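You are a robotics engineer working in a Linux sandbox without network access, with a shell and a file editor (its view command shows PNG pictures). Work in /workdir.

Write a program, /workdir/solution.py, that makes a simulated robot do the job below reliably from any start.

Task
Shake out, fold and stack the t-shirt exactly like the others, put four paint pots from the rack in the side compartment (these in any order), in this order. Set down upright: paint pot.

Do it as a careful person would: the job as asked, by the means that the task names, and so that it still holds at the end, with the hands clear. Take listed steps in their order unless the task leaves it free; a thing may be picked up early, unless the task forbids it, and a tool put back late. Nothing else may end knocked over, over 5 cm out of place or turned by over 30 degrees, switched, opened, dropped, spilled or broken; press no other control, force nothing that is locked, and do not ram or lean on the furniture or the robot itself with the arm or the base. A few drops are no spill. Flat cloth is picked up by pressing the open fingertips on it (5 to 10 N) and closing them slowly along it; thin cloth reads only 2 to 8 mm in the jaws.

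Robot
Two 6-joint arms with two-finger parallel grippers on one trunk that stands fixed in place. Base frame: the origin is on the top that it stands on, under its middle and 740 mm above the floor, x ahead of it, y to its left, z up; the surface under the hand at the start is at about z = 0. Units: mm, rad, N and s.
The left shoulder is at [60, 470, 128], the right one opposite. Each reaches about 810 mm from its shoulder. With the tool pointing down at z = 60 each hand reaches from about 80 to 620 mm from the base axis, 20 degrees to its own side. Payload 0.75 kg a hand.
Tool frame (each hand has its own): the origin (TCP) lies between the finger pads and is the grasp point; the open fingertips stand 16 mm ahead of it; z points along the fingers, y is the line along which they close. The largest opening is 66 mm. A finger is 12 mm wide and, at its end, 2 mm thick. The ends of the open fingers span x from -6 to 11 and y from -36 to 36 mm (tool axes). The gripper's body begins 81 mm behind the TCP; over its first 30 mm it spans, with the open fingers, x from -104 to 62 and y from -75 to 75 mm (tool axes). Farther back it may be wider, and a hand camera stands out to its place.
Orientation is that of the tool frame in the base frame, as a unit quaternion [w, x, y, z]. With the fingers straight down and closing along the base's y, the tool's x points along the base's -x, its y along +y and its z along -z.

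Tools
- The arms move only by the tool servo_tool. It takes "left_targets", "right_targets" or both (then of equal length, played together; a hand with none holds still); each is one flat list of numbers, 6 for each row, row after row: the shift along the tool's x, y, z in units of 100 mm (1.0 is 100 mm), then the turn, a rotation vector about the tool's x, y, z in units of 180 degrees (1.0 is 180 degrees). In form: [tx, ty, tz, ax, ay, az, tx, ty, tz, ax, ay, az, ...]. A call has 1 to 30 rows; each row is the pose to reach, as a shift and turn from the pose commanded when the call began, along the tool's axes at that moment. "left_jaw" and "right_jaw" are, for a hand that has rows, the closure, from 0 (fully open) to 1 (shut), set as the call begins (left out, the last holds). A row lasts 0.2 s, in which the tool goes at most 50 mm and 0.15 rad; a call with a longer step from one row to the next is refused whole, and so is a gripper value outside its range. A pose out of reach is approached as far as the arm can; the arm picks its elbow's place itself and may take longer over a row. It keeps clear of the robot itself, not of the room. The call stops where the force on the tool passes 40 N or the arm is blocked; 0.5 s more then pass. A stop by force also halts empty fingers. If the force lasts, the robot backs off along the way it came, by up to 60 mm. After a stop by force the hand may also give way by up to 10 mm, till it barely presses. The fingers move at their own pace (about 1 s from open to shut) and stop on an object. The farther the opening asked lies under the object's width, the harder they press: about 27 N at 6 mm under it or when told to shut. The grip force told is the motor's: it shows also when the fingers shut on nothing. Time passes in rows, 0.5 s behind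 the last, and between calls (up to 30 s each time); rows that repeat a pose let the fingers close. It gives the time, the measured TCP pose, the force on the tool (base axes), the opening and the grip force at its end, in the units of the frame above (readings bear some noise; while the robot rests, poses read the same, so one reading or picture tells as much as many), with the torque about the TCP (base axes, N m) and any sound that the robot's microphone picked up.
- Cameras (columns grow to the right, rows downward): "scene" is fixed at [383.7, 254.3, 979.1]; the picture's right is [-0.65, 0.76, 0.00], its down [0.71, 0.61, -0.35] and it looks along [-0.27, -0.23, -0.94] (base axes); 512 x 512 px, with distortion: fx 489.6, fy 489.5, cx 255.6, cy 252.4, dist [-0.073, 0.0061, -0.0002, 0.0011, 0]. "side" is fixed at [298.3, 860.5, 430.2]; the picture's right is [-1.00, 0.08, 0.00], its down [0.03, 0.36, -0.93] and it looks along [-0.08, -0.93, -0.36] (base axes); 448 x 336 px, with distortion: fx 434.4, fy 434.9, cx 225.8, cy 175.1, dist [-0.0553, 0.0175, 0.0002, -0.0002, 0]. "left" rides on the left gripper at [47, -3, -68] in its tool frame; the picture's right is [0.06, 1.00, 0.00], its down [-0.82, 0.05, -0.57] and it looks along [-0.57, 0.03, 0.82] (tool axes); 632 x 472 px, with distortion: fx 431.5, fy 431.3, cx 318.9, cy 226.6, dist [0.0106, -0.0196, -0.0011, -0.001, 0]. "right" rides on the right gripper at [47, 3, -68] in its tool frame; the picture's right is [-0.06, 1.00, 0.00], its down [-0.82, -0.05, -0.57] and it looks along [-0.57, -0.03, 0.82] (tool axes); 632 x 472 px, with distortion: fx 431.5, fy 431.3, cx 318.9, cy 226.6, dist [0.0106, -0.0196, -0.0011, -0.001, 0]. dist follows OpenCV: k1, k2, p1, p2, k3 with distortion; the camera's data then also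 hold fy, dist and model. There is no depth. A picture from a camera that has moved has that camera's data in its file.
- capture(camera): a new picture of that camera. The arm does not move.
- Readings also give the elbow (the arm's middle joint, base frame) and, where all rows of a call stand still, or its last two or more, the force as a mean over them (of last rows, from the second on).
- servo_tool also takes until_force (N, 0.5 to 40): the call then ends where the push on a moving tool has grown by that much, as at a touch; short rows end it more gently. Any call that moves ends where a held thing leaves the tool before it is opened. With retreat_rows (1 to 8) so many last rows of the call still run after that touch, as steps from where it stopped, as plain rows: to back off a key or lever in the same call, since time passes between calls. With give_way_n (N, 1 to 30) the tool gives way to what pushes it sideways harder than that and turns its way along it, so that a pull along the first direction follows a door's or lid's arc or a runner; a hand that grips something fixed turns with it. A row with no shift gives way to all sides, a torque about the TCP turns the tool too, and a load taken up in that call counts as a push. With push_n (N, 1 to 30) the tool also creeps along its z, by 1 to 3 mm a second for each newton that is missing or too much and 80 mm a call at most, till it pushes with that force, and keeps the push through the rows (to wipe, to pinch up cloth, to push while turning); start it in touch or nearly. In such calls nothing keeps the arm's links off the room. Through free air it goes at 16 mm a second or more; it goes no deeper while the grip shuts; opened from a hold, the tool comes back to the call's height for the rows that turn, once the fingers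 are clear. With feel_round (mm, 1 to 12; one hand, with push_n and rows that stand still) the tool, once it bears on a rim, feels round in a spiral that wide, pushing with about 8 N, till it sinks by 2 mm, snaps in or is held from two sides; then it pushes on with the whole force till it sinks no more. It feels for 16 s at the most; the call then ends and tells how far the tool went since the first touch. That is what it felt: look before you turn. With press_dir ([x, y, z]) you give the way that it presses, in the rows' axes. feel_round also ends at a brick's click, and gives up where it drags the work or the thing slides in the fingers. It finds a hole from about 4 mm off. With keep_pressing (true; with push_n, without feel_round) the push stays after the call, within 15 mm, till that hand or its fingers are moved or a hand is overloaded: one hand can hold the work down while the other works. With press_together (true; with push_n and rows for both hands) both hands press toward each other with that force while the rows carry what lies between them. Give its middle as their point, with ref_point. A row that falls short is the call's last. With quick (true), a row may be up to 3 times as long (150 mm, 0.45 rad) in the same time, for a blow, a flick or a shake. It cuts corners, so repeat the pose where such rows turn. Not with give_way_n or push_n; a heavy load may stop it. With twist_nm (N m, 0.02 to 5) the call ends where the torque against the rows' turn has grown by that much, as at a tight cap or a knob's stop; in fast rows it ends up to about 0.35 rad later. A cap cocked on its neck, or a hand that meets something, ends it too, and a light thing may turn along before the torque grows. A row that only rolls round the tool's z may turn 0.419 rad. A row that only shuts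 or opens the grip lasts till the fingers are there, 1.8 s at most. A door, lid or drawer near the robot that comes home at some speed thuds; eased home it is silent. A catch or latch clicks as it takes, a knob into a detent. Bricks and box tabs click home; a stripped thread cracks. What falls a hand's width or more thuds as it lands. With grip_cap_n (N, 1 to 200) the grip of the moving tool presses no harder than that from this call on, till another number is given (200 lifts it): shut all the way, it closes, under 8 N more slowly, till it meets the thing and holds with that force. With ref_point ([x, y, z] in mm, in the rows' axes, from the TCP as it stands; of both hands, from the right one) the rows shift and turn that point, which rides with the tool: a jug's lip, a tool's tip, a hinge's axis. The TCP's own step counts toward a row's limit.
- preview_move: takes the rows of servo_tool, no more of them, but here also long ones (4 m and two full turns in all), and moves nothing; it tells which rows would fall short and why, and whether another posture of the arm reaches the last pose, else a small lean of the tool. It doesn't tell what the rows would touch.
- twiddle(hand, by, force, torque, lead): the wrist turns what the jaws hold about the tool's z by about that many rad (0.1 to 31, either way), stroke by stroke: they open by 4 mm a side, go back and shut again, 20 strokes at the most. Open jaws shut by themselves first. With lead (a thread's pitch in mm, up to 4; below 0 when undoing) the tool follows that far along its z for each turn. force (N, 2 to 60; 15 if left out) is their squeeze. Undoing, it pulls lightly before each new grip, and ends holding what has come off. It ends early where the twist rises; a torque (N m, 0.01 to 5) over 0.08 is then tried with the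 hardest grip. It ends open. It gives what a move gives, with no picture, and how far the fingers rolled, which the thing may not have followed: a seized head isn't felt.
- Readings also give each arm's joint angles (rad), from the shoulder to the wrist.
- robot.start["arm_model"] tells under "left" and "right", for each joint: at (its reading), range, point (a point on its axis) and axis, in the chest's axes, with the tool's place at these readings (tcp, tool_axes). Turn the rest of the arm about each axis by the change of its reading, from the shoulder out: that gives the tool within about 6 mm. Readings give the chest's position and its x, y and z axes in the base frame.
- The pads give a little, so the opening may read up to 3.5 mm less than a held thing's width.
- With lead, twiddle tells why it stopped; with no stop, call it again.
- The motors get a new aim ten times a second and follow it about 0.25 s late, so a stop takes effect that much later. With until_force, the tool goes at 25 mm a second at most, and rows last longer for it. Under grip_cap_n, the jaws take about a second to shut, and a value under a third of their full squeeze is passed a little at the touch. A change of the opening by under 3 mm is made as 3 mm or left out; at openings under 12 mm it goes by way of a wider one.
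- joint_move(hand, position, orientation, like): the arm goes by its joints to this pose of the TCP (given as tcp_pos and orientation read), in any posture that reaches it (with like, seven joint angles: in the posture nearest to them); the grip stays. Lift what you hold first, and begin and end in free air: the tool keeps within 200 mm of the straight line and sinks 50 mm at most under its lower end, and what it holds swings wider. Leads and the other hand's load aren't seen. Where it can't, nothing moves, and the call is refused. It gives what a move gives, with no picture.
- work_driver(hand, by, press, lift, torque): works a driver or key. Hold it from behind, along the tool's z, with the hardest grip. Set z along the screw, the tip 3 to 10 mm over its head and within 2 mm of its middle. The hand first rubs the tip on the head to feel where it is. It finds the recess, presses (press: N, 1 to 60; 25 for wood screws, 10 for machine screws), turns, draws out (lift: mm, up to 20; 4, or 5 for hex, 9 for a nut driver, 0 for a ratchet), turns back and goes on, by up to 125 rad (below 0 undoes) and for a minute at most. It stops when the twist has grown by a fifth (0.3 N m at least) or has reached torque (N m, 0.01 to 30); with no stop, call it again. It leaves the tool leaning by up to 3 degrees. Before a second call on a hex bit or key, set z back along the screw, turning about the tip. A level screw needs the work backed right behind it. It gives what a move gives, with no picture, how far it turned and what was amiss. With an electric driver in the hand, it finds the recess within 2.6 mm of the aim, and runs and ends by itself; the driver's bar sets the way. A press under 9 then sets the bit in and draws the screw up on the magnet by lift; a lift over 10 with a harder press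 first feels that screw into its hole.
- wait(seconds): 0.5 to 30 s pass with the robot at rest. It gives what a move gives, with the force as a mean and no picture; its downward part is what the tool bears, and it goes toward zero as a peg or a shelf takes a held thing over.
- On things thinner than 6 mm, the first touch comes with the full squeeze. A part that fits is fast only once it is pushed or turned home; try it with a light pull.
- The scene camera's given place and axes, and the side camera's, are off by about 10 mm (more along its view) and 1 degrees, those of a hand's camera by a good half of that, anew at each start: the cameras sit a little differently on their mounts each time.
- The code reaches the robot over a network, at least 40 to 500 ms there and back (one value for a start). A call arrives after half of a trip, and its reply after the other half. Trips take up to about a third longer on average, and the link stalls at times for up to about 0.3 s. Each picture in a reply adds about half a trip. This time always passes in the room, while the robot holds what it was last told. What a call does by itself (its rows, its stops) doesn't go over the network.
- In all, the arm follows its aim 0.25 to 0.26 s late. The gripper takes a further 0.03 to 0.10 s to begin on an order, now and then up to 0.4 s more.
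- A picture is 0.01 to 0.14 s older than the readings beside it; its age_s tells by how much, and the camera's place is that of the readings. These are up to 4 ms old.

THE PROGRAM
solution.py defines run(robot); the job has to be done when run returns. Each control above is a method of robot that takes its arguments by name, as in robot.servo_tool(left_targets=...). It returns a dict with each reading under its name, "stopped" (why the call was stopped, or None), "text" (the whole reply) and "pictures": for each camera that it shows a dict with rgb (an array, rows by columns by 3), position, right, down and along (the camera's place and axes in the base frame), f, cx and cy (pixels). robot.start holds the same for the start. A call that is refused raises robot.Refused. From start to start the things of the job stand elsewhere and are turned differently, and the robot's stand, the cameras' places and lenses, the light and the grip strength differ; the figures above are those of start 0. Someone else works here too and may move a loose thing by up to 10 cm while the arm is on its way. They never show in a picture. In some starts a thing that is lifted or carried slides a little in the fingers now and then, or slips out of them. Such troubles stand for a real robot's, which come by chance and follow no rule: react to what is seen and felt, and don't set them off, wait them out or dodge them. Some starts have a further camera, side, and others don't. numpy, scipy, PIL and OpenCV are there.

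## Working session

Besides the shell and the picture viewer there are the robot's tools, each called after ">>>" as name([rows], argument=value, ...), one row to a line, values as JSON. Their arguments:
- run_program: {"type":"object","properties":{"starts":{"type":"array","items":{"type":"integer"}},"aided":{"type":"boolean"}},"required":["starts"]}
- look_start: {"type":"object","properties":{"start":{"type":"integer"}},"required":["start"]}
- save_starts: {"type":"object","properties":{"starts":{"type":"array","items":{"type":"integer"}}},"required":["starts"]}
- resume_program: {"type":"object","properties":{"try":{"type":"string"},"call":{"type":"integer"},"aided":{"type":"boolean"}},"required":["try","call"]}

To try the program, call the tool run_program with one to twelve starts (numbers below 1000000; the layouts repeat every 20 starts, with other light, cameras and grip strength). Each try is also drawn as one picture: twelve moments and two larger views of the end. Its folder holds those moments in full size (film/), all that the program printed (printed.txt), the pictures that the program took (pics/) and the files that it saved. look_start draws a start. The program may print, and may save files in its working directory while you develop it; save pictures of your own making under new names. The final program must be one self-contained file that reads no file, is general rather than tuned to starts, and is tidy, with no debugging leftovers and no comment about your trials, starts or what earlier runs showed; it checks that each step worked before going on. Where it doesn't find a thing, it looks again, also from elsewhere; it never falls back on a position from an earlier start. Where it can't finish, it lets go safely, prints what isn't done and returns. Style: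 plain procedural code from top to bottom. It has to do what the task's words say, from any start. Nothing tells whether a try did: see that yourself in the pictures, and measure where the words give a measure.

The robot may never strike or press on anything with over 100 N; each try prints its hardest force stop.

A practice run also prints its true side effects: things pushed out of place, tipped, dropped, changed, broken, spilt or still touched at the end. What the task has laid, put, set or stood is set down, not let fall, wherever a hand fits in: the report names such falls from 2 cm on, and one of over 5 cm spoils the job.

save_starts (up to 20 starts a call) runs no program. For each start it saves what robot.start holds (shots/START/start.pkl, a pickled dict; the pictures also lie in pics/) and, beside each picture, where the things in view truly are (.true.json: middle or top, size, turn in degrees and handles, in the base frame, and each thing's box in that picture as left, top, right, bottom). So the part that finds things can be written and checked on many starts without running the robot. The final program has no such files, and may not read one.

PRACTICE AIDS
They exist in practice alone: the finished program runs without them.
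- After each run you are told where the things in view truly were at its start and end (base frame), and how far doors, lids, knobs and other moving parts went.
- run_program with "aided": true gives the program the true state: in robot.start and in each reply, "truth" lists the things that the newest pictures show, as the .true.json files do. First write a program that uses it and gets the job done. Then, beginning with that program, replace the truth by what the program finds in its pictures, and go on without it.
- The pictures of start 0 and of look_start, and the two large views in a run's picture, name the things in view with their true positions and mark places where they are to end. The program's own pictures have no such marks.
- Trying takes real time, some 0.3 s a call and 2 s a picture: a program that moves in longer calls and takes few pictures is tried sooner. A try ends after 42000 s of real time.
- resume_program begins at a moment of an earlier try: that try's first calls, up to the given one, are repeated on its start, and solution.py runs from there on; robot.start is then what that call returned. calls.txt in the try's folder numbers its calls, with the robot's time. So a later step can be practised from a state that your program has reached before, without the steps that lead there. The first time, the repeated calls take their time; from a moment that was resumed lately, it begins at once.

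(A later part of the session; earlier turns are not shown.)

View /workdir/v/a.png

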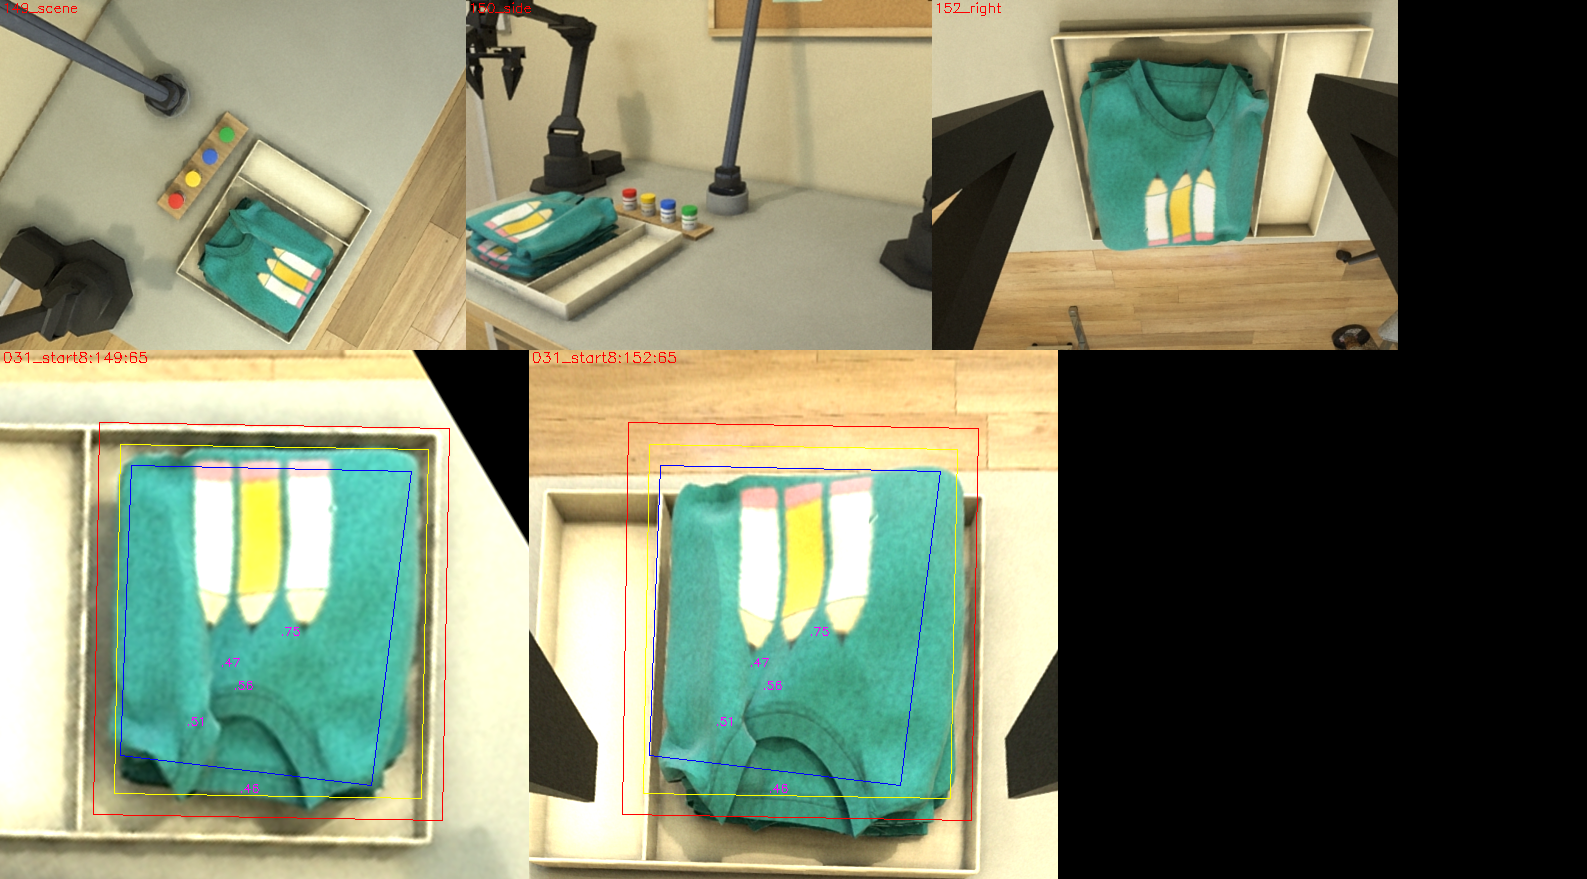

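```bash
cd /workdir && cat parts/a_head.py parts/b_cam.py parts/c_shirt.py
```

```text
"""Shake out, fold and stack the t-shirt, then put the four paint pots in the side compartment.

Lengths are in mm in the base frame, headings in degrees from +x toward +y.
"""
import cv2
import numpy as np
from scipy import ndimage
from scipy.optimize import least_squares
from scipy.spatial.transform import Rotation
import sys; sys.path.insert(0, '/workdir'); import dbg; from dbg import log  # DBG

HANDS = ("left", "right")
SHOULDER = {"left": np.array([60.0, 470, 128]), "right": np.array([60.0, -470, 128])}
TABLE_EDGE = 560

state = {"reading": {}, "command": {}, "goal": {}}


class Setback(Exception):
    """A step did not go as planned."""


# ---------------------------------------------------------------- plane geometry

def unit(vector):
    return vector / max(np.linalg.norm(vector), 1e-9)


def heading(vector):
    return np.degrees(np.arctan2(vector[1], vector[0]))


def toward(angle):
    return np.array([np.cos(np.radians(angle)), np.sin(np.radians(angle))])


def wrap(angle, period=360):
    return (angle + period / 2) % period - period / 2


def azimuth(hand, point):
    return heading(np.asarray(point)[:2] - SHOULDER[hand][:2])


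def radius(hand, point):
    return np.linalg.norm(np.asarray(point)[:2] - SHOULDER[hand][:2])


def axes(angle):
    """Rows: the direction across a heading (to its right) and the direction along it."""
    return np.array([toward(angle - 90), toward(angle)])


def placed(frame, points):
    """Base-frame places of (across, along) points of a frame (x, y, heading)."""
    return frame[:2] + np.asarray(points, float) @ axes(frame[2])


def local(frame, points):
    return (points - frame[:2]) @ axes(frame[2]).T


# ---------------------------------------------------------------- cameras

CELL = 2.0
GRID = np.stack(np.meshgrid(np.arange(-160, 660, CELL), np.arange(-440, 860, CELL), indexing="ij"), -1)
PLATE_RADIUS, PLATE_TOP = 102.3, 8.0


def at_height(points, z):
    return np.concatenate([points, np.full(np.shape(points)[:-1] + (1,), z)], -1)


def project(camera, points):
    offset = points - camera["position"]
    depth = np.maximum(offset @ camera["along"], 1.0)
    x, y = offset @ camera["right"] / depth, offset @ camera["down"] / depth
    k1, k2, p1, p2, k3 = camera["dist"]
    r2 = np.minimum(x * x + y * y, 1.5)
    gain = 1 + k1 * r2 + k2 * r2 ** 2 + k3 * r2 ** 3
    u = x * gain + 2 * p1 * x * y + p2 * (r2 + 2 * x * x)
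    v = y * gain + p1 * (r2 + 2 * y * y) + 2 * p2 * x * y
    return np.stack([camera["f"] * u + camera["cx"], camera["fy"] * v + camera["cy"]], -1)


def unproject(camera, pixels, z):
    matrix = np.array([[camera["f"], 0, camera["cx"]], [0, camera["fy"], camera["cy"]], [0, 0, 1]])
    pixels = np.asarray(pixels, float).reshape(-1, 1, 2)
    flat = cv2.undistortPoints(pixels, matrix, np.asarray(camera["dist"], float))[:, 0]
    rays = flat[:, :1] * camera["right"] + flat[:, 1:] * camera["down"] + camera["along"]
    return (camera["position"] + rays * (z - camera["position"][2]) / rays[:, 2:])[:, :2]


def corrected(camera, fix):
    """The camera shifted by fix[:3] and turned by the rotation vector fix[3:]."""
    turn = Rotation.from_rotvec(fix[3:]).as_matrix()
    turned = {name: turn @ camera[name] for name in ("right", "down", "along")}
    return {**camera, **turned, "position": camera["position"] + fix[:3]}


def sample(camera, image, points, outside=np.nan):
    pixels = project(camera, points)
    return ndimage.map_coordinates(image, [pixels[..., 1], pixels[..., 0]], order=1, cval=outside)


def on_grid(image, points):
    index = (points - GRID[0, 0]) / CELL
    return ndimage.map_coordinates(image, np.moveaxis(index, -1, 0), order=1, mode="nearest")


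def softened(gap, scale):
    """Residuals whose squares make a loss that tolerates outliers."""
    return np.sign(gap) * np.sqrt(np.log1p((gap / scale) ** 2))


def signed_distance(mask):
    return ndimage.distance_transform_edt(~mask) - ndimage.distance_transform_edt(mask)


def calibrate_scene(camera):
    """The scene camera's mounting error, from the rims of the arms' octagonal base plates."""
    light = np.log(camera["rgb"].astype(float).mean(2) + 10)
    angles = np.radians(np.repeat([-135, -90, -45, 0, 45, 90, 135], 9))
    normal = np.c_[np.cos(angles), np.sin(angles), 0 * angles]
    tangent = np.c_[-np.sin(angles), np.cos(angles), 0 * angles]
    octagon = PLATE_RADIUS * normal + np.tile(np.linspace(-32, 32, 9), 7)[:, None] * tangent
    rims = [octagon + [x, y, PLATE_TOP] for x, y, _ in SHOULDER.values()]
    shifts = np.array([[x, y, 0.0] for x in range(-70, 71, 2) for y in range(-70, 71, 2)])
    scores = []
    for rim in rims:
        at = rim + shifts[:, None]
        step = np.nan_to_num(sample(camera, light, at + 3 * normal) - sample(camera, light, at - 3 * normal))
        scores.append(np.clip(step, -0.5, 0.5).sum(1).reshape(71, 71))
    support = [ndimage.maximum_filter(score, 25) for score in scores]
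    guess = np.vstack([rims[k] + shifts[np.argmax(scores[k] + support[1 - k])] for k in (0, 1)])
    rim, normal = np.vstack(rims), np.vstack([normal, normal])
    reach = np.arange(-6, 6.01, 0.25)
    fix = np.zeros(6)
    for scale in (3.0, 1.0, 1.0):
        seen = corrected(camera, fix)
        level = sample(seen, light, guess[:, None] + reach[:, None] * normal[:, None])
        good = level[:, -1] - level[:, 0] > 0.4
        rise = np.clip(np.diff(np.exp(level[good]), axis=1), 0, None) ** 2
        offset = rise @ (reach[1:] - 0.125) / rise.sum(1)
        pixels = project(seen, guess[good] + offset[:, None] * normal[good])

        def misfit(trial):
            gap = (unproject(corrected(camera, trial), pixels, PLATE_TOP) - rim[good, :2]) * normal[good, :2]
            return np.r_[softened(gap.sum(1), scale), trial[:3] / [8, 8, 14], trial[3:] / np.radians(0.8)]

        fix = least_squares(misfit, fix, x_scale=[10] * 3 + [0.01] * 3).x
        guess = rim
    return fix


# ---------------------------------------------------------------- seeing the shirt

# The flat shirt in its own frame: across, and along from the middle of the neck toward the hem.
HALF = np.array([[174, 455], [180, 175], [216, 175], [273, 83], [57, -13], [30, 0]], float)
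OUTLINE = np.vstack([HALF, HALF[::-1] * [-1, 1]])
HEM, SLEEVE = HALF[0], HALF[3]
CLOTH_TOP = 4.0


def is_cloth(rgb):
    red, green, blue = np.moveaxis(cv2.GaussianBlur(rgb, (3, 3), 0.6).astype(float), -1, 0)
    return (green - red > 0.25 * green + 4) & (blue - red > 0.2 * green) & (green > 0.85 * blue)


def classify(camera):
    """Per pixel: 1 for cloth, 0 where the dark robot hides the table, -1 for the rest."""
    cloth = ndimage.binary_opening(is_cloth(camera["rgb"]))
    light = camera["rgb"].mean(2)
    dark = ndimage.binary_opening((light < 0.5 * np.percentile(light, 70)) & ~cloth, iterations=3)
    return np.where(ndimage.binary_dilation(dark, iterations=3), 0.0, np.where(cloth, 1.0, -1.0))


def from_above(camera, labels):
    return sample(camera, labels, at_height(GRID, CLOTH_TOP), outside=0.0)


def area(mask):
    return mask.sum() * CELL ** 2


def largest(mask):
    parts, count = ndimage.label(mask)
    return parts == 1 + np.argmax(np.bincount(parts.ravel(), minlength=count + 2)[1:])


def silhouette(view):
    """The loose shirt's cells in a view from above, with its print filled in."""
    cloth = (view > 0.02) & (GRID[..., 1] > -20)
    return largest(ndimage.binary_fill_holes(ndimage.binary_closing(cloth, iterations=3)))


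def rim_of(mask, known):
    """Points on the mask's edge, where that edge is really seen."""
    edge = mask & ~ndimage.binary_erosion(mask)
    return GRID[edge & ndimage.binary_erosion(known, iterations=4)]


def register(camera, labels, rim):
    """A hand camera corrected so that it sees the shirt's edge where the scene camera does."""
    if len(rim) < 60:
        return camera
    points = at_height(rim[::3], CLOTH_TOP)
    distance = signed_distance(ndimage.binary_fill_holes(labels > 0))
    hidden = ndimage.binary_dilation(labels == 0, iterations=3).astype(float)

    def gaps(fix):
        trial = corrected(camera, fix)
        unseen = sample(trial, hidden, points, outside=1.0) > 0.5
        return np.where(unseen, 8.0, sample(trial, distance, points, outside=0.0))

    def misfit(fix, scale):
        return np.r_[0.3 * softened(gaps(fix), scale), fix[:3] / 7, fix[3:] / np.radians(3)]

    turns = np.radians(np.arange(-6, 6.1, 1.5))
    fix = min((np.r_[0, 0, 0, a, b, c] for a in turns for b in turns for c in turns),
              key=lambda trial: np.sum(misfit(trial, 10) ** 2))
    for scale in (6, 2):
        fix = least_squares(misfit, fix, x_scale=[10] * 3 + [0.01] * 3, args=(scale,)).x
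    state["last_fix"] = fix  # DBG
    return corrected(camera, fix)


def combine(scene, hand):
    """From two cameras: the shirt's cells, the cells seen at all, and whether the print shows."""
    view = from_above(scene, classify(scene))
    known = ndimage.binary_erosion(ndimage.binary_closing(view != 0), iterations=2)
    labels = classify(hand)
    other = from_above(register(hand, labels, rim_of(silhouette(view), known)), labels)
    both = np.where(known, view, other)
    mask = silhouette(both)
    state["print"] = area(mask & (both < -0.5))  # DBG
    return mask, known | ndimage.binary_closing(other != 0), area(mask & (both < -0.5)) > 2000


def cut(polygon, normal, limit):
    """The polygon without what lies farther than limit along normal."""
    kept = []
    for a, b in zip(polygon, np.roll(polygon, -1, axis=0)):
        over_a, over_b = a @ normal - limit, b @ normal - limit
        if over_a <= 0:
            kept.append(a)
        if over_a * over_b < 0:
            kept.append(a + (b - a) * over_a / (over_a - over_b))
    return np.array(kept)


def filled(polygon, shape):
    """A mask of a polygon given in cell units."""
    corners = np.round(16 * polygon[:, ::-1]).astype(np.int32)
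    return cv2.fillPoly(np.zeros(shape, np.uint8), [corners], 1, shift=4) > 0


def traced(polygon):
    """Evenly spaced points round a polygon."""
    closed = np.vstack([polygon, polygon[0]])
    length = np.r_[0, np.cumsum(np.linalg.norm(np.diff(closed, axis=0), axis=1))]
    steps = np.arange(0, length[-1], 8)
    return np.c_[np.interp(steps, length, closed[:, 0]), np.interp(steps, length, closed[:, 1])]


def refine(mask, known, points, frame):
    """The frame near the given one that lays the points best on the silhouette's edge."""
    distance = CELL * signed_distance(mask)
    points = points[on_grid(known.astype(float), placed(frame, points)) > 0.5]
    for scale in (12, 4):
        frame = least_squares(lambda trial: softened(on_grid(distance, placed(trial, points)), scale),
                              frame, x_scale=[4, 4, 1]).x
    return frame


def match(mask, known, polygon):
    """How well a polygon can cover the silhouette (overlap over union), and its frame."""
    size, half = 4 * CELL, 48
    coarse = np.pad(np.where(mask, 1.0, -1.0 * known)[::4, ::4], half, constant_values=-1).astype(np.float32)
    middle = (polygon.min(0) + polygon.max(0)) / 2
    best = (-np.inf, None)
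    for angle in range(0, 360, 5):
        kernel = filled((polygon - middle) @ axes(angle) / size + half, (2 * half + 1,) * 2)
        _, score, _, (column, row) = cv2.minMaxLoc(cv2.matchTemplate(coarse, kernel.astype(np.float32), cv2.TM_CCORR))
        if score > best[0]:
            best = (score, np.r_[GRID[4 * row, 4 * column] - middle @ axes(angle), angle])
    frame = refine(mask, known, traced(polygon), best[1])
    model = filled((placed(frame, polygon) - GRID[0, 0]) / CELL, mask.shape)
    return (model & mask).sum() / max((mask | (model & known)).sum(), 1), frame


DIAGONAL = np.array([0.640, 0.769])
SHAPES = {
    "flat": OUTLINE,
    "by the sleeves": cut(OUTLINE, np.array([0.0, -1.0]), -105),
    "by sleeve +1": cut(OUTLINE, DIAGONAL, 225),
    "by sleeve -1": cut(OUTLINE, DIAGONAL * [-1, 1], 225),
}
```

```bash
cd /workdir && cat parts/d_box.py parts/e_motion.py
```

```text
# ---------------------------------------------------------------- seeing the pile, the box and the pots

PILE_HALF, PILE_IN_BOX, PILE_TOP = np.array([107.5, 122.0]), np.array([47.0, 4.0]), 45.0
BOX_HALF, BOX_RIM, DIVIDER = np.array([171.0, 146.0]), 30.0, -79.5
POT_RADIUS, POT_HEIGHT = 16.5, 48.0
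LID_HUES = {"green": (128, 28), "blue": (228, 22), "yellow": (54, 12), "red": (0, 15)}
CORNERS = np.array([[1, 1], [1, -1], [-1, -1], [-1, 1]])


def find_pile(scene):
    """The pile's frame: its middle, heading from the collar toward the fold. None if it is hidden."""
    cloth = sample(scene, is_cloth(scene["rgb"]) * 1.0, at_height(GRID, 30.0), outside=0.0) > 0.5
    cloth &= GRID[..., 1] < 30
    cloth = largest(ndimage.binary_opening(ndimage.binary_closing(cloth, iterations=2), iterations=2))
    if area(cloth) < 25000:
        return None
    middle, size, angle = cv2.minAreaRect(GRID[cloth].astype(np.float32))
    if not all(195 < side < 290 for side in size):
        return None
    sides = traced(PILE_HALF * CORNERS)
    sides = sides[np.min(np.abs(sides) - PILE_HALF, axis=1) < -25]
    return refine(cloth, np.ones_like(cloth), sides, np.r_[middle, wrap(angle, 90)])


def rim_score(camera):
    """A function that tells how well a frame of the box lies on its bright rim and divider."""
    steps = np.linspace(-0.9, 0.9, 25)
    lines = [(np.c_[across + 0 * steps, BOX_HALF[1] * steps], [1, 0]) for across in (-BOX_HALF[0], DIVIDER, BOX_HALF[0])]
    lines += [(np.c_[BOX_HALF[0] * steps, along + 0 * steps], [0, 1]) for along in (-BOX_HALF[1], BOX_HALF[1])]
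    points = np.vstack([line for line, _ in lines])
    normals = np.repeat([normal for _, normal in lines], len(steps), axis=0)
    light = np.log(camera["rgb"].mean(2) + 10)

    def score(frame):
        before, on, after = (sample(camera, light, at_height(placed(frame, points + k * normals), BOX_RIM))
                             for k in (-4, 0, 4))
        return np.nan_to_num(np.clip(on - np.maximum(before, after), -0.05, 0.15)).mean()

    return score


def find_box(scene, pile):
    """The frame of the box round the pile; its side compartment lies at negative across."""
    def near_pile(x, y, angle):
        return np.r_[placed(np.r_[pile[:2] + [x, y], angle], -PILE_IN_BOX), angle]

    score, shifts = rim_score(scene), np.arange(-10, 11, 2)
    return max((near_pile(x, y, pile[2] + turn) for x in shifts for y in shifts for turn in np.arange(-8, 8.1, 0.75)),
               key=score)


def lid_mask(camera, colour):
    """The pixels that have this lid's colour, once the pale things in view are made grey."""
    rgb = camera["rgb"].astype(np.float32)
    pale = np.median(rgb[(rgb.min(2) > 0.7 * rgb.max(2)) & (rgb.max(2) > 80)], axis=0)
    hue, saturation, value = np.moveaxis(cv2.cvtColor(rgb / pale, cv2.COLOR_RGB2HSV), -1, 0)
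    middle, spread = LID_HUES[colour]
    return (np.abs(wrap(hue - middle)) < spread) & (saturation > 0.33) & (value > 0.25)


def find_pot(camera, colour, pile):
    """Where the pot with this lid stands, or None."""
    lid = sample(camera, lid_mask(camera, colour) * 1.0, at_height(GRID, POT_HEIGHT + 2), outside=0.0)
    distance = CELL * np.linalg.norm(np.indices((31, 31)) - 15, axis=0)
    disc, ring = distance < 14, (distance > 24) & (distance < 30)
    score = cv2.filter2D(lid, -1, disc / disc.sum() - 2 * ring / ring.sum())
    score[np.all(np.abs(local(pile, GRID)) < PILE_HALF, axis=-1) | (GRID[..., 0] > TABLE_EDGE)] = 0
    state['pot_score'] = score.max()  # DBG
    if score.max() < 0.85:
        return None
    best = GRID[np.unravel_index(np.argmax(score), score.shape)]
    return GRID[(lid > 0.5) & (np.linalg.norm(GRID - best, axis=-1) < 24)].mean(0)


def calibrate_hand(camera, tcp, turn):
    """A hand camera shifted so that it sees the ends of its wide open fingers where they are."""
    light = camera["rgb"].max(2)
    dark = ndimage.binary_opening(light < 0.33 * np.percentile(light, 80), iterations=2)
    ends, pixels = [], []
    for side in (-1, 1):
        corners = tcp + np.array([[5, 34 * side, 16], [-4.5, 33 * side, 16]]) @ turn.T
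        window = np.linalg.norm(np.indices(dark.shape)[::-1].T - project(camera, corners).mean(0), axis=-1).T < 110
        finger = np.argwhere(largest(dark & window))[:, ::-1]
        if len(finger) < 500:
            return None
        for corner, outward in zip(corners, ([-0.7 * side, -0.7], [-side, 0.05])):
            extent = finger @ outward
            ends.append(corner)
            pixels.append(finger[extent > extent.max() - 0.8].mean(0))

    def misfit(shift):
        return (project(corrected(camera, np.r_[shift, 0, 0, 0]), np.array(ends)) - pixels).ravel()

    shift = least_squares(misfit, np.zeros(3)).x
    state["hand_fix"] = (np.round(turn.T @ shift, 1), np.round(misfit(shift)))  # DBG
    return turn.T @ shift if np.abs(misfit(shift)).max() < 12 and np.linalg.norm(shift) < 25 else None


def measure_lid(camera, colour, expected):
    """The middle of a lid's top, from its outline in a close picture. None if it is not near the expected place."""
    parts, _ = ndimage.label(ndimage.binary_opening(lid_mask(camera, colour), iterations=3))
    blobs = [np.argwhere(parts == k)[:, ::-1] for k in 1 + np.flatnonzero(np.bincount(parts.ravel())[1:] > 2500)]
    if not blobs:
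        return None
    blob = min(blobs, key=lambda blob: np.linalg.norm(blob.mean(0) - project(camera, expected)))
    outward = np.array([toward(angle) for angle in range(0, 181, 15)])
    circle = at_height(POT_RADIUS * np.array([toward(angle) for angle in range(0, 360, 5)]), 0.0)

    def misfit(middle):
        return (project(camera, middle + circle) @ outward.T).max(0) - (blob @ outward.T).max(0) - 0.5

    middle = least_squares(misfit, expected).x
    state["lid_fit"] = (np.round(middle - expected, 1), np.round(np.abs(misfit(middle)).max(), 1))  # DBG
    return middle if np.abs(misfit(middle)).max() < 6 and np.linalg.norm(middle - expected) < 35 else None


# ---------------------------------------------------------------- moving the arms
# A hand's goal is (x, y, z, yaw, lean, roll). It points down, tipped by lean toward its yaw and by roll
# to the right of that, and further outward if it has to be to reach.

PARK = {"left": (400, 660, 340, -106, 0, 0), "right": (280, -430, 280, 20, 0, 0)}
TILTS = np.arange(0, 130, 0.5)


def call(name, **arguments):
    robot = state["robot"]
    try:
        reply = getattr(robot, name)(**arguments)
    except robot.Refused as refusal:
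        for hand in HANDS:
            adopt_reading(hand)
        raise Setback(f"{name} was refused: {refusal}")
    state["reading"].update(reply)
    dbg.called(state, name, arguments, reply)  # DBG
    return reply


def look(camera):
    picture = call("capture", camera=camera)["pictures"][camera]
    return corrected(picture, state["scene_fix"]) if camera == "scene" else picture


def tcp(hand):
    return np.array(state["reading"][hand + "_tcp_pos"], float)


def tool_axes(hand):
    return Rotation.from_quat(np.roll(state["reading"][hand + "_orientation"], -1)).as_matrix()


def force(hand):
    return np.array(state["reading"][hand + "_contact_force"], float)


def opening(hand):
    return state["reading"][hand + "_gripper_width"]


def holds_cloth(hand):
    return 0.8 < opening(hand) < 22


def adopt_reading(hand):
    """Makes the measured pose the commanded one, as the robot itself does after a stop."""
    turn = tool_axes(hand)
    axis = np.cross(turn[:, 2], [0, 0, -1.0])
    upright = Rotation.from_rotvec(unit(axis) * np.arctan2(np.linalg.norm(axis), -turn[2, 2])).as_matrix() @ turn
    outward = azimuth(hand, tcp(hand))
    state["command"][hand] = (tcp(hand), turn)
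    state["goal"][hand] = np.r_[tcp(hand), outward + wrap(heading(-upright[:, 0]) - outward), 0, 0]


def tipped(tilts, angle):
    return Rotation.from_rotvec(np.radians(np.reshape(tilts, (-1, 1))) * np.r_[toward(angle - 90), 0]).as_matrix()


def pose(hand, goal):
    """The pose to command for a goal: raised by the arm's sag, with the least tilt that the arm needs."""
    place = goal[:3] + [0, 0, 21 * min(1, (radius(hand, goal) / 620) ** 2)]
    down = Rotation.from_euler("z", goal[3], degrees=True).as_matrix() @ np.diag([-1.0, 1, -1])
    inward = np.interp(radius(hand, goal), [150, 215], [17, 0])
    down = tipped(goal[5], goal[3] - 90)[0] @ tipped(goal[4], goal[3])[0] @ down
    turns = tipped(TILTS - inward, azimuth(hand, goal)) @ down
    wrist = place - 200 * turns[:, :, 2] - SHOULDER[hand]
    stretch, level = np.linalg.norm(wrist, axis=1), np.linalg.norm(wrist[:, :2], axis=1) + 1e-6
    rise = np.arctan2(wrist[:, 2], level) - np.arccos(np.clip(stretch / 606, 0, 1))
    forearm = np.c_[wrist[:, :2] * (np.cos(rise) / level)[:, None], np.sin(rise)]
    bend = np.degrees(np.arccos(np.clip((forearm * turns[:, :, 2]).sum(1), -1, 1)))
    excess = np.maximum(stretch - 590, bend - 118)
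    if excess.min() > 10: log('  !! out of reach', hand, np.round(goal), round(excess.min()))  # DBG
    return place, turns[np.argmax(excess <= max(0, excess.min() + 1))]


def play(paths, jaws=None, **options):
    """Sends lists of poses as rows; jaws are openings in mm."""
    for first in range(0, len(next(iter(paths.values()))), 30):
        arguments = dict(options)
        for hand, path in paths.items():
            origin, basis = state["command"][hand]
            rows = [np.r_[basis.T @ (place - origin) / 100, Rotation.from_matrix(basis.T @ turn).as_rotvec() / np.pi]
                    for place, turn in path[first:first + 30]]
            arguments[hand + "_targets"] = np.ravel(rows).tolist()
            state["command"][hand] = path[first:first + 30][-1]
            if jaws and hand in jaws:
                arguments[hand + "_jaw"] = max(0.0, 1 - jaws[hand] / 66)
        reply = call("servo_tool", **arguments)
        if reply["stopped"] or "out of reach" in reply["text"]:
            for hand in paths:
                adopt_reading(hand)
            raise Setback(reply["stopped"] or "a pose was out of reach")


def between(first, second, share):
    swing = Rotation.from_matrix(first[1].T @ second[1]).as_rotvec()
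    return first[0] + (second[0] - first[0]) * share, first[1] @ Rotation.from_rotvec(swing * share).as_matrix()


def paced(paths, step):
    """The paths resampled together, so that no row shifts by more than step or turns too far."""
    cost = 1e-9
    for path in paths.values():
        places, turns = np.array([p for p, _ in path]), Rotation.from_matrix([t for _, t in path])
        cost = np.maximum(cost, np.linalg.norm(np.diff(places, axis=0), axis=1) / step)
        cost = np.maximum(cost, (turns[:-1].inv() * turns[1:]).magnitude() / 0.14)
    total = np.r_[0, np.cumsum(cost)]
    marks = np.interp(np.linspace(0, total[-1], int(np.ceil(total[-1])) + 1)[1:], total, np.arange(len(total)))
    indices = np.minimum(marks.astype(int), len(total) - 2)
    return {hand: [between(path[i], path[i + 1], mark - i) for mark, i in zip(marks, indices)]
            for hand, path in paths.items()}


def go(ways, jaws=None, step=48):
    """Moves the hands through equally many goals each; angles that are left out stay."""
    paths = {}
    for hand, way in ways.items():
        paths[hand] = [state["command"][hand]]
        for point in way:
            start = state["goal"][hand]
            end = np.r_[point, start[len(point):]]
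            place, turn = pose(hand, start)
            shift = paths[hand][-1][0] - place
            swing = Rotation.from_matrix(turn.T @ paths[hand][-1][1]).as_rotvec()
            for share in np.linspace(0, 1, 13)[1:]:
                place, turn = pose(hand, start + (end - start) * share)
                paths[hand].append((place + shift * (1 - share), turn @ Rotation.from_rotvec(swing * (1 - share)).as_matrix()))
            state["goal"][hand] = end
    play(paced(paths, step), jaws)


def grip(jaws, **options):
    play({hand: [state["command"][hand]] for hand in jaws}, jaws, **options)


def jump(hand, goal):
    """Goes by the joints, which also clears any offset that a stop has left in the command."""
    goal = state["goal"][hand] = np.array(goal, float)
    place, turn = state["command"][hand] = pose(hand, goal)
    like = list(state["reading"][hand + "_joint angles"])
    like[4], like[6] = 0.0, float(np.radians(goal[3] - azimuth(hand, goal)))
    orientation = np.roll(Rotation.from_matrix(turn).as_quat(), 1)
    if call("joint_move", hand=hand, position=place.tolist(), orientation=orientation.tolist(), like=like)["stopped"]:
        adopt_reading(hand)
        raise Setback(f"the {hand} arm was stopped")


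def park():
    if any(np.abs(state["goal"][hand] - PARK[hand]).max() > 1 or opening(hand) < 60 for hand in HANDS):
        go({hand: [PARK[hand]] for hand in HANDS}, jaws=dict.fromkeys(HANDS, 66))


def press(places):
    """From just above these TCP places, lowers each hand till it bears on what is below."""
    rest = {hand: min(force(hand)[2], 4) for hand in places}
    give = {hand: 0.15 + 3 * (radius(hand, place) / 1000) ** 2 for hand, place in places.items()}
    ways = {hand: [place - (tcp(hand) - state["goal"][hand][:3]) - [0, 0, 4 * give[hand] - 1]]
            for hand, place in places.items()}
    for _ in range(6):
        go(ways, step=20)
        push = {hand: force(hand)[2] - rest[hand] for hand in places}
        log('   press', *[(h, np.round(tcp(h) - places[h], 1).tolist(), round(push[h], 1)) for h in places])  # DBG
        ways = {hand: [state["goal"][hand][:3] - [0, 0, np.clip((7 - push[hand]) * give[hand], 2, 10)]]
                for hand in places if push[hand] < 4}
        if not ways:
            break
```

```bash
cd /workdir && cat parts/f_cloth.py parts/g_spread.py
```

```text
# ---------------------------------------------------------------- handling cloth

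def survey():
    """Parks the hands and looks at the shirt on the table."""
    park()
    mask, known, face_up = combine(look("scene"), look("left"))
    state["bare"] = known & ~mask
    return mask, known, face_up


def cloth_on_table():
    """The cells where the scene camera sees cloth beside the box just now."""
    scene = look("scene")
    return ndimage.binary_opening((from_above(scene, classify(scene)) > 0.5) & (GRID[..., 1] > 0), iterations=2)


def check_unmoved():
    """Makes sure that no cloth lies where the last survey saw none."""
    if "bare" in state:
        new = area(ndimage.binary_opening(state.pop("bare") & cloth_on_table(), iterations=4))
        log('   changed', new)  # DBG
        if new > 3000:
            raise Setback("the shirt has been moved")


def can_pinch(hand, points):
    distance = np.linalg.norm(points - SHOULDER[hand][:2], axis=-1)
    clear_of_mast = points[..., 0] > (52 if hand == "right" else -40)
    return (distance > 150) & (distance < 745) & (points[..., 0] < TABLE_EDGE - 22) & clear_of_mast


def reachable_spot(hand, mask, spot, tolerance=35):
    """The spot, or a place on the cloth near it if the hand cannot pinch there; None if there is none."""
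    if can_pinch(hand, spot):
        return spot
    distance = np.linalg.norm(GRID - spot, axis=-1)
    good = (CELL * ndimage.distance_transform_edt(mask) >= 10) & can_pinch(hand, GRID) & (distance < tolerance)
    return GRID[good][np.argmin(distance[good])] if good.any() else None


def inside_tip(mask, tip, inset=17):
    cells = GRID[mask]
    return tip + inset * unit(cells[np.linalg.norm(cells - tip, axis=1) < 45].mean(0) - tip)


def corner_spot(mask, frame, point, outward):
    """A place to pinch just inside the silhouette's corner, near a point of the shirt's frame."""
    cells = GRID[mask]
    distance = np.linalg.norm(cells - placed(frame, point), axis=1)
    cells = cells[distance < max(55, distance.min() + 25)]
    return inside_tip(mask, cells[np.argmax(local(frame, cells) @ outward)], 19)


def aimed(hand, spot, yaw=None):
    """A pinch at a spot; a hand that has to tilt far keeps its yaw outward, so that both fingers touch."""
    outward = azimuth(hand, spot)
    if yaw is None:
        return (*spot, outward, 0)
    freedom = np.interp(radius(hand, spot), [180, 220, 570, 650], [10, 90, 90, 0])
    return (*spot, outward + np.clip(wrap(yaw - outward, 180), -freedom, freedom), 0)


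def pinch(spots, width=38, height=0.0, slide=None):
    """Presses the open fingertips on the cloth at each (x, y, yaw, lean) and closes them."""
    places, widths = {}, width if isinstance(width, dict) else dict.fromkeys(spots, width)
    for hand, (x, y, yaw, lean) in spots.items():
        turn = pose(hand, np.array([x, y, height + 18, yaw, lean, 0]))[1]
        places[hand] = np.array([x, y, height + 3 + 8 * abs(turn[2, 0])]) - turn @ [2.5, 0, 16]
    go({hand: [(*place[:2], max(state["goal"][hand][2], place[2] + 70), *spots[hand][2:]),
               place + [0, 0, 70], place + [0, 0, 22]] for hand, place in places.items()}, widths)
    check_unmoved()
    for _ in range(2):
        press(places)
        if slide:
            go({hand: [state["goal"][hand][:3] + np.r_[slide[hand], 0]] for hand in places}, dict.fromkeys(places, 0), step=7)
        grip(dict.fromkeys(places, 0))
        places = {hand: place for hand, place in places.items() if not holds_cloth(hand)}
        if not places:
            return
        log('   MISSED', list(places))  # DBG
        go({hand: [place + [0, 0, 45]] for hand, place in places.items()})
        grip({hand: widths[hand] + 10 for hand in places})
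        go({hand: [place + [0, 0, 22]] for hand, place in places.items()})
    raise Setback("the fingers did not catch the cloth")


def check_held(*hands):
    if not all(holds_cloth(hand) for hand in hands):
        raise Setback("the shirt slipped from the fingers")


def shake(*hands, depth=80):
    strokes = [depth, 0, depth, 0, 0]
    play({hand: [(state["command"][hand][0] - [0, 0, stroke], state["command"][hand][1]) for stroke in strokes]
          for hand in hands}, quick=True)
    check_held(*hands)


def let_go(*hands, brush=(0, 0), width=42):
    """Opens the hands and draws them back, after brushing the pinched tuft flat if asked to."""
    grip(dict.fromkeys(hands, width))
    ways = {}
    for hand in hands:
        place = state["goal"][hand][:3] + np.r_[brush, 0]
        back = place - 35 * state["command"][hand][1][:, 2]
        ways[hand] = [place, back + [0, 0, 15], back + [0, 0, 110]]
    go(ways)


def hold_line():
    """The heading, the distance and the downward slope from the right hand to the left one."""
    line = state["goal"]["left"][:3] - state["goal"]["right"][:3]
    span = np.linalg.norm(line)
    return 90 + wrap(heading(line) - 90), span, -np.degrees(np.arcsin(line[2] / span))


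def carry(*stations, step=48):
    """Moves both hands as one. A station is the right hand's x, y, z and the hold line; its slope may be left out."""
    now = np.r_[state["goal"]["right"][:3], hold_line()]
    spin = {hand: state["goal"][hand][3] - now[3] for hand in HANDS}
    ways = {hand: [] for hand in HANDS}
    for station in stations:
        station = np.r_[station, 0.0][:6]
        turning = np.abs(station - now)[[3, 5]].max()
        for x, y, z, angle, span, slope in np.linspace(now, station, 2 + int(turning / 15))[1:]:
            level, drop = span * toward(slope)
            for hand, place in (("right", (x, y, z)), ("left", (*([x, y] + level * toward(angle)), z - drop))):
                outward = azimuth(hand, place)
                ways[hand].append((*place, np.clip(spin[hand] + angle, outward - 166, outward + 166)))
        now = station
    go(ways, step=step)
    check_held(*HANDS)


HANG = {"left": (215, 130, 640, -20, 0), "right": (260, 130, 590, 60, 0)}
TRAIL = {"left": [(215, 130, 560), (330, 670, 45)], "right": [(270, 165, 480), (290, 215, 50)]}


def withdraw(hand):
    """Opens a hand, lifts it and parks it."""
    x, y, z = state["goal"][hand][:3]
    grip({hand: 50})
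    if z < 170:
        back = np.array([x, y]) - 40 * toward(azimuth(hand, (x, y))) * (radius(hand, (x, y)) > 600)
        go({hand: [(*back, z + 110)]})
    go({hand: [PARK[hand]]})
    jump(hand, PARK[hand])


def recover():
    """After a setback: lays down on the free table whatever cloth is still held, and parks both hands."""
    for _ in range(4):
        try:
            holders = [hand for hand in HANDS if holds_cloth(hand)]
            aloft = [hand for hand in holders if tcp(hand)[2] > 75 or tcp(hand)[1] < 50]
            keeper = aloft[0] if aloft else None
            for hand in HANDS:
                if hand != keeper:
                    withdraw(hand)
            if keeper:
                x, y, z = state["goal"][keeper][:3]
                inward = SHOULDER[keeper][:2] + toward(azimuth(keeper, (x, y))) * np.clip(radius(keeper, (x, y)), 300, 600)
                go({keeper: [(*inward, max(z, 600)), HANG[keeper], *TRAIL[keeper]]})
                withdraw(keeper)
            return
        except Setback as setback:
            log('  RECOVER', setback)  # DBG
            continue


# ---------------------------------------------------------------- shaking out

WHOLE_SIDES = {"flat": (-1, 1), "by the sleeves": (-1, 1), "by sleeve +1": (-1,), "by sleeve -1": (1,)}
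# The right hand's x, y, z, with the hold line's heading and slope, while the shirt is laid by one side.
TIP_LAY = [(490, 0, 515, 60, 0), (400, 125, 410, 58, 10), (215, 192, 265, 66, 12), (50, 248, 36, 62, 0)]
ARM_LAY = [(495, 12, 500, 67, 0), (505, 12, 460, 67, -3), (412, 130, 306, 63, 3), (230, 190, 168, 65, 8), (63, 227, 34, 68.5, 0)]


def recognise(mask, known):
    """The name, fit and frame of the known shape that the silhouette has; the name is None if it has none."""
    if area(mask) < 80000:
        return None, 0.0, None
    fits = {name: match(mask, known, polygon) for name, polygon in SHAPES.items()}
    name = max(fits, key=lambda name: fits[name][0])
    log('   fits', {n: round(f[0], 2) for n, f in fits.items()})  # DBG
    return name if fits[name][0] > 0.8 else None, *fits[name]


def sleeve_spot(mask, frame, side):
    return corner_spot(mask, frame, SLEEVE * [side, 1], [side, -0.3])


def upper_edge_spot(hand, mask, frame, side):
    """The outermost place just inside a sleeve's upper edge where the hand can pinch; None if there is none."""
    across, along = local(frame, GRID[mask]).T
    for reach in np.arange((side * across).max() - 15, 160, -10):
        spot = placed(frame, [side * (reach - 6), along[np.abs(side * across - reach) < 5].min() + 15])
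        if can_pinch(hand, spot):
            return spot
    return None


def side_spots(mask, frame, side, by_tip=False):
    """Where the right hand takes this side's sleeve and the left one its hem; None if they cannot."""
    sleeve = reachable_spot("right", mask, (sleeve_spot if by_tip else upper_arm_spot)(mask, frame, side))
    hem = reachable_spot("left", mask, corner_spot(mask, frame, HEM * [side, 1], [side, 1]))
    return None if sleeve is None or hem is None else (sleeve, hem)


def both_sleeves(mask, frame, sides=(-1, 1)):
    """Pinches for one sleeve in each hand, the right one at one of these sides; None if they cannot reach."""
    for side in sides:
        right = reachable_spot("right", mask, sleeve_spot(mask, frame, side), 25)
        if right is None:
            right = upper_edge_spot("right", mask, frame, side)
        left = reachable_spot("left", mask, sleeve_spot(mask, frame, -side), 90)
        if right is not None and left is not None:
            return {"right": aimed("right", right), "left": aimed("left", left)}
    return None


def pull_closer(sleeve):
    """The left hand slides a sleeve into the right hand's reach."""
    pinch({"left": aimed("left", sleeve)})
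    end = SHOULDER["right"][:2] + 705 * toward(azimuth("right", sleeve))
    go({"left": [(*sleeve, 40), (*end, 40)]}, step=30)
    let_go("left")


def loose_tip(mask, last_hold):
    """The tip to lift next: the one farthest from the last hold, else the one that sticks out most."""
    edge = mask & ~ndimage.binary_erosion(mask)
    if last_hold is None:
        return GRID[edge][np.argmin(ndimage.gaussian_filter(mask * 1.0, 30 / CELL)[edge])]
    return GRID[edge][np.argmax(np.linalg.norm(GRID[edge] - last_hold, axis=1))]


def stretch_and_lay():
    """Pulls the shirt taut between both hands, shakes it and lays it down toward the table's edge."""
    (x, y), (angle, span, _) = state["goal"]["right"][:2], hold_line()
    carry((max(x, 90), y, 200, angle, span - 10), (150, 75, 420, 84, min(span, 510)))
    pulls = []
    while hold_line()[1] < 525 and (len(pulls) < 2 or pulls[-1] < pulls[0] + 4):
        carry((150, 75, 420, 84, hold_line()[1] + 20))
        pulls.append(-force("left")[:2] @ toward(84))
    log('   stretch', round(span), round(hold_line()[1]), np.array(pulls))  # DBG
    span = hold_line()[1] - 15
    carry((150, 75, 420, 84, span))
    shake(*HANDS)
    carry((150, 75, 380, 84, span), (510, max(state["wall"], 25) + 25, 42, 96, span), step=42)
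    let_go(*HANDS)


def draw_out(mask, last_hold):
    """Shakes the shirt by one tip and trails it over the table; takes its far end too, if that is in reach.

    Returns where it was let go, if it was held by one hand only."""
    spot = reachable_spot("left", mask, inside_tip(mask, loose_tip(mask, last_hold), 14), 500)
    pinch({"left": aimed("left", spot)})
    go({"left": [(*spot, 200), (260, 230, 450), HANG["left"]]})
    shake("left", depth=100)
    go({"left": TRAIL["left"]})
    check_held("left")
    hold, strip = tcp("left")[:2], cloth_on_table()
    if strip.any():
        end = inside_tip(strip, loose_tip(strip, hold), 16)
        log('   far end', end, round(np.linalg.norm(end - hold)), round(radius('right', end)))  # DBG
        if can_pinch("right", end):
            pinch({"right": aimed("right", end)})
            stretch_and_lay()
            return None
    let_go("left")
    return hold


def lay_by_side(sleeve, hem, by_tip, slopes=(0,), stretch=10, width=38):
    """Lifts the shirt by a sleeve and the hem below it, shakes it and draws it flat across the table.

    It is shaken at each of the slopes: with the hem hand high the collar falls open, with it low the hem does."""
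    pinch({"right": aimed("right", sleeve), "left": aimed("left", hem, heading(hem - sleeve))}, width)
    (x, y), (angle, span, _) = state["goal"]["right"][:2], hold_line()
    log('   side hold', sleeve, hem, round(angle), round(span), 'tip', by_tip, 'slopes', slopes, 'stretch', stretch, 'width', width)  # DBG
    stations = [(x, y, 150, angle, span)]
    span = min(span, 362) if by_tip else min(span + stretch, 400)
    for slope in slopes:
        carry(*stations, (300, 105, min(535, 600 + span * toward(slope)[1]), 80, span, slope))
        shake(*HANDS)
        stations = []
    shift = np.clip(state["wall"] - 45, -12, 10)
    path = [(x, y + shift, z, angle, span, slope) for x, y, z, angle, slope in (TIP_LAY if by_tip else ARM_LAY)]
    carry(path[0])
    carry(*path[1:], step=42)
    let_go(*HANDS)


def spread_shirt():
    """Works the shirt until it lies flat and face down within reach; returns its silhouette and frame."""
    last_hold = None
    for _ in range(9):
        mask, known, face_up = survey()
        if area(mask) < 5000:
            raise Setback("the shirt is not in sight")
        name, fit, frame = recognise(mask, known)
        sides = {side: side_spots(mask, frame, side) for side in WHOLE_SIDES.get(name, ())}
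        sides = {side: spots for side, spots in sides.items() if spots}
        log('ROUND', name, round(fit, 3), frame, 'area', area(mask), 'print', state['print'], 'sides', sides)  # DBG
        if name == "flat" and fit > 0.92 and not face_up and len(sides) == 2:
            return mask, frame
        try:
            hold, last_hold = last_hold, None
            wanted = [side for side in WHOLE_SIDES.get(name, ()) if name != "flat" or (side > 0) == face_up]
            sleeves = [reachable_spot("left", mask, sleeve_spot(mask, frame, side)) for side in wanted]
            sleeves = [spot for spot in sleeves if spot is not None and 745 < radius("right", spot) < 880]
            if sleeves and not any(side in sides for side in wanted):
                pull_closer(sleeves[0])
            elif sides:
                lay_by_side(*sides[max(sides) if face_up else min(sides)])
            elif name and both_sleeves(mask, frame):
                pinch(both_sleeves(mask, frame))
                stretch_and_lay()
            else:
                last_hold = draw_out(mask, hold)
        except Setback as setback:
            log('SETBACK', setback)  # DBG
            recover()
    raise Setback("the shirt would not lie flat")
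```

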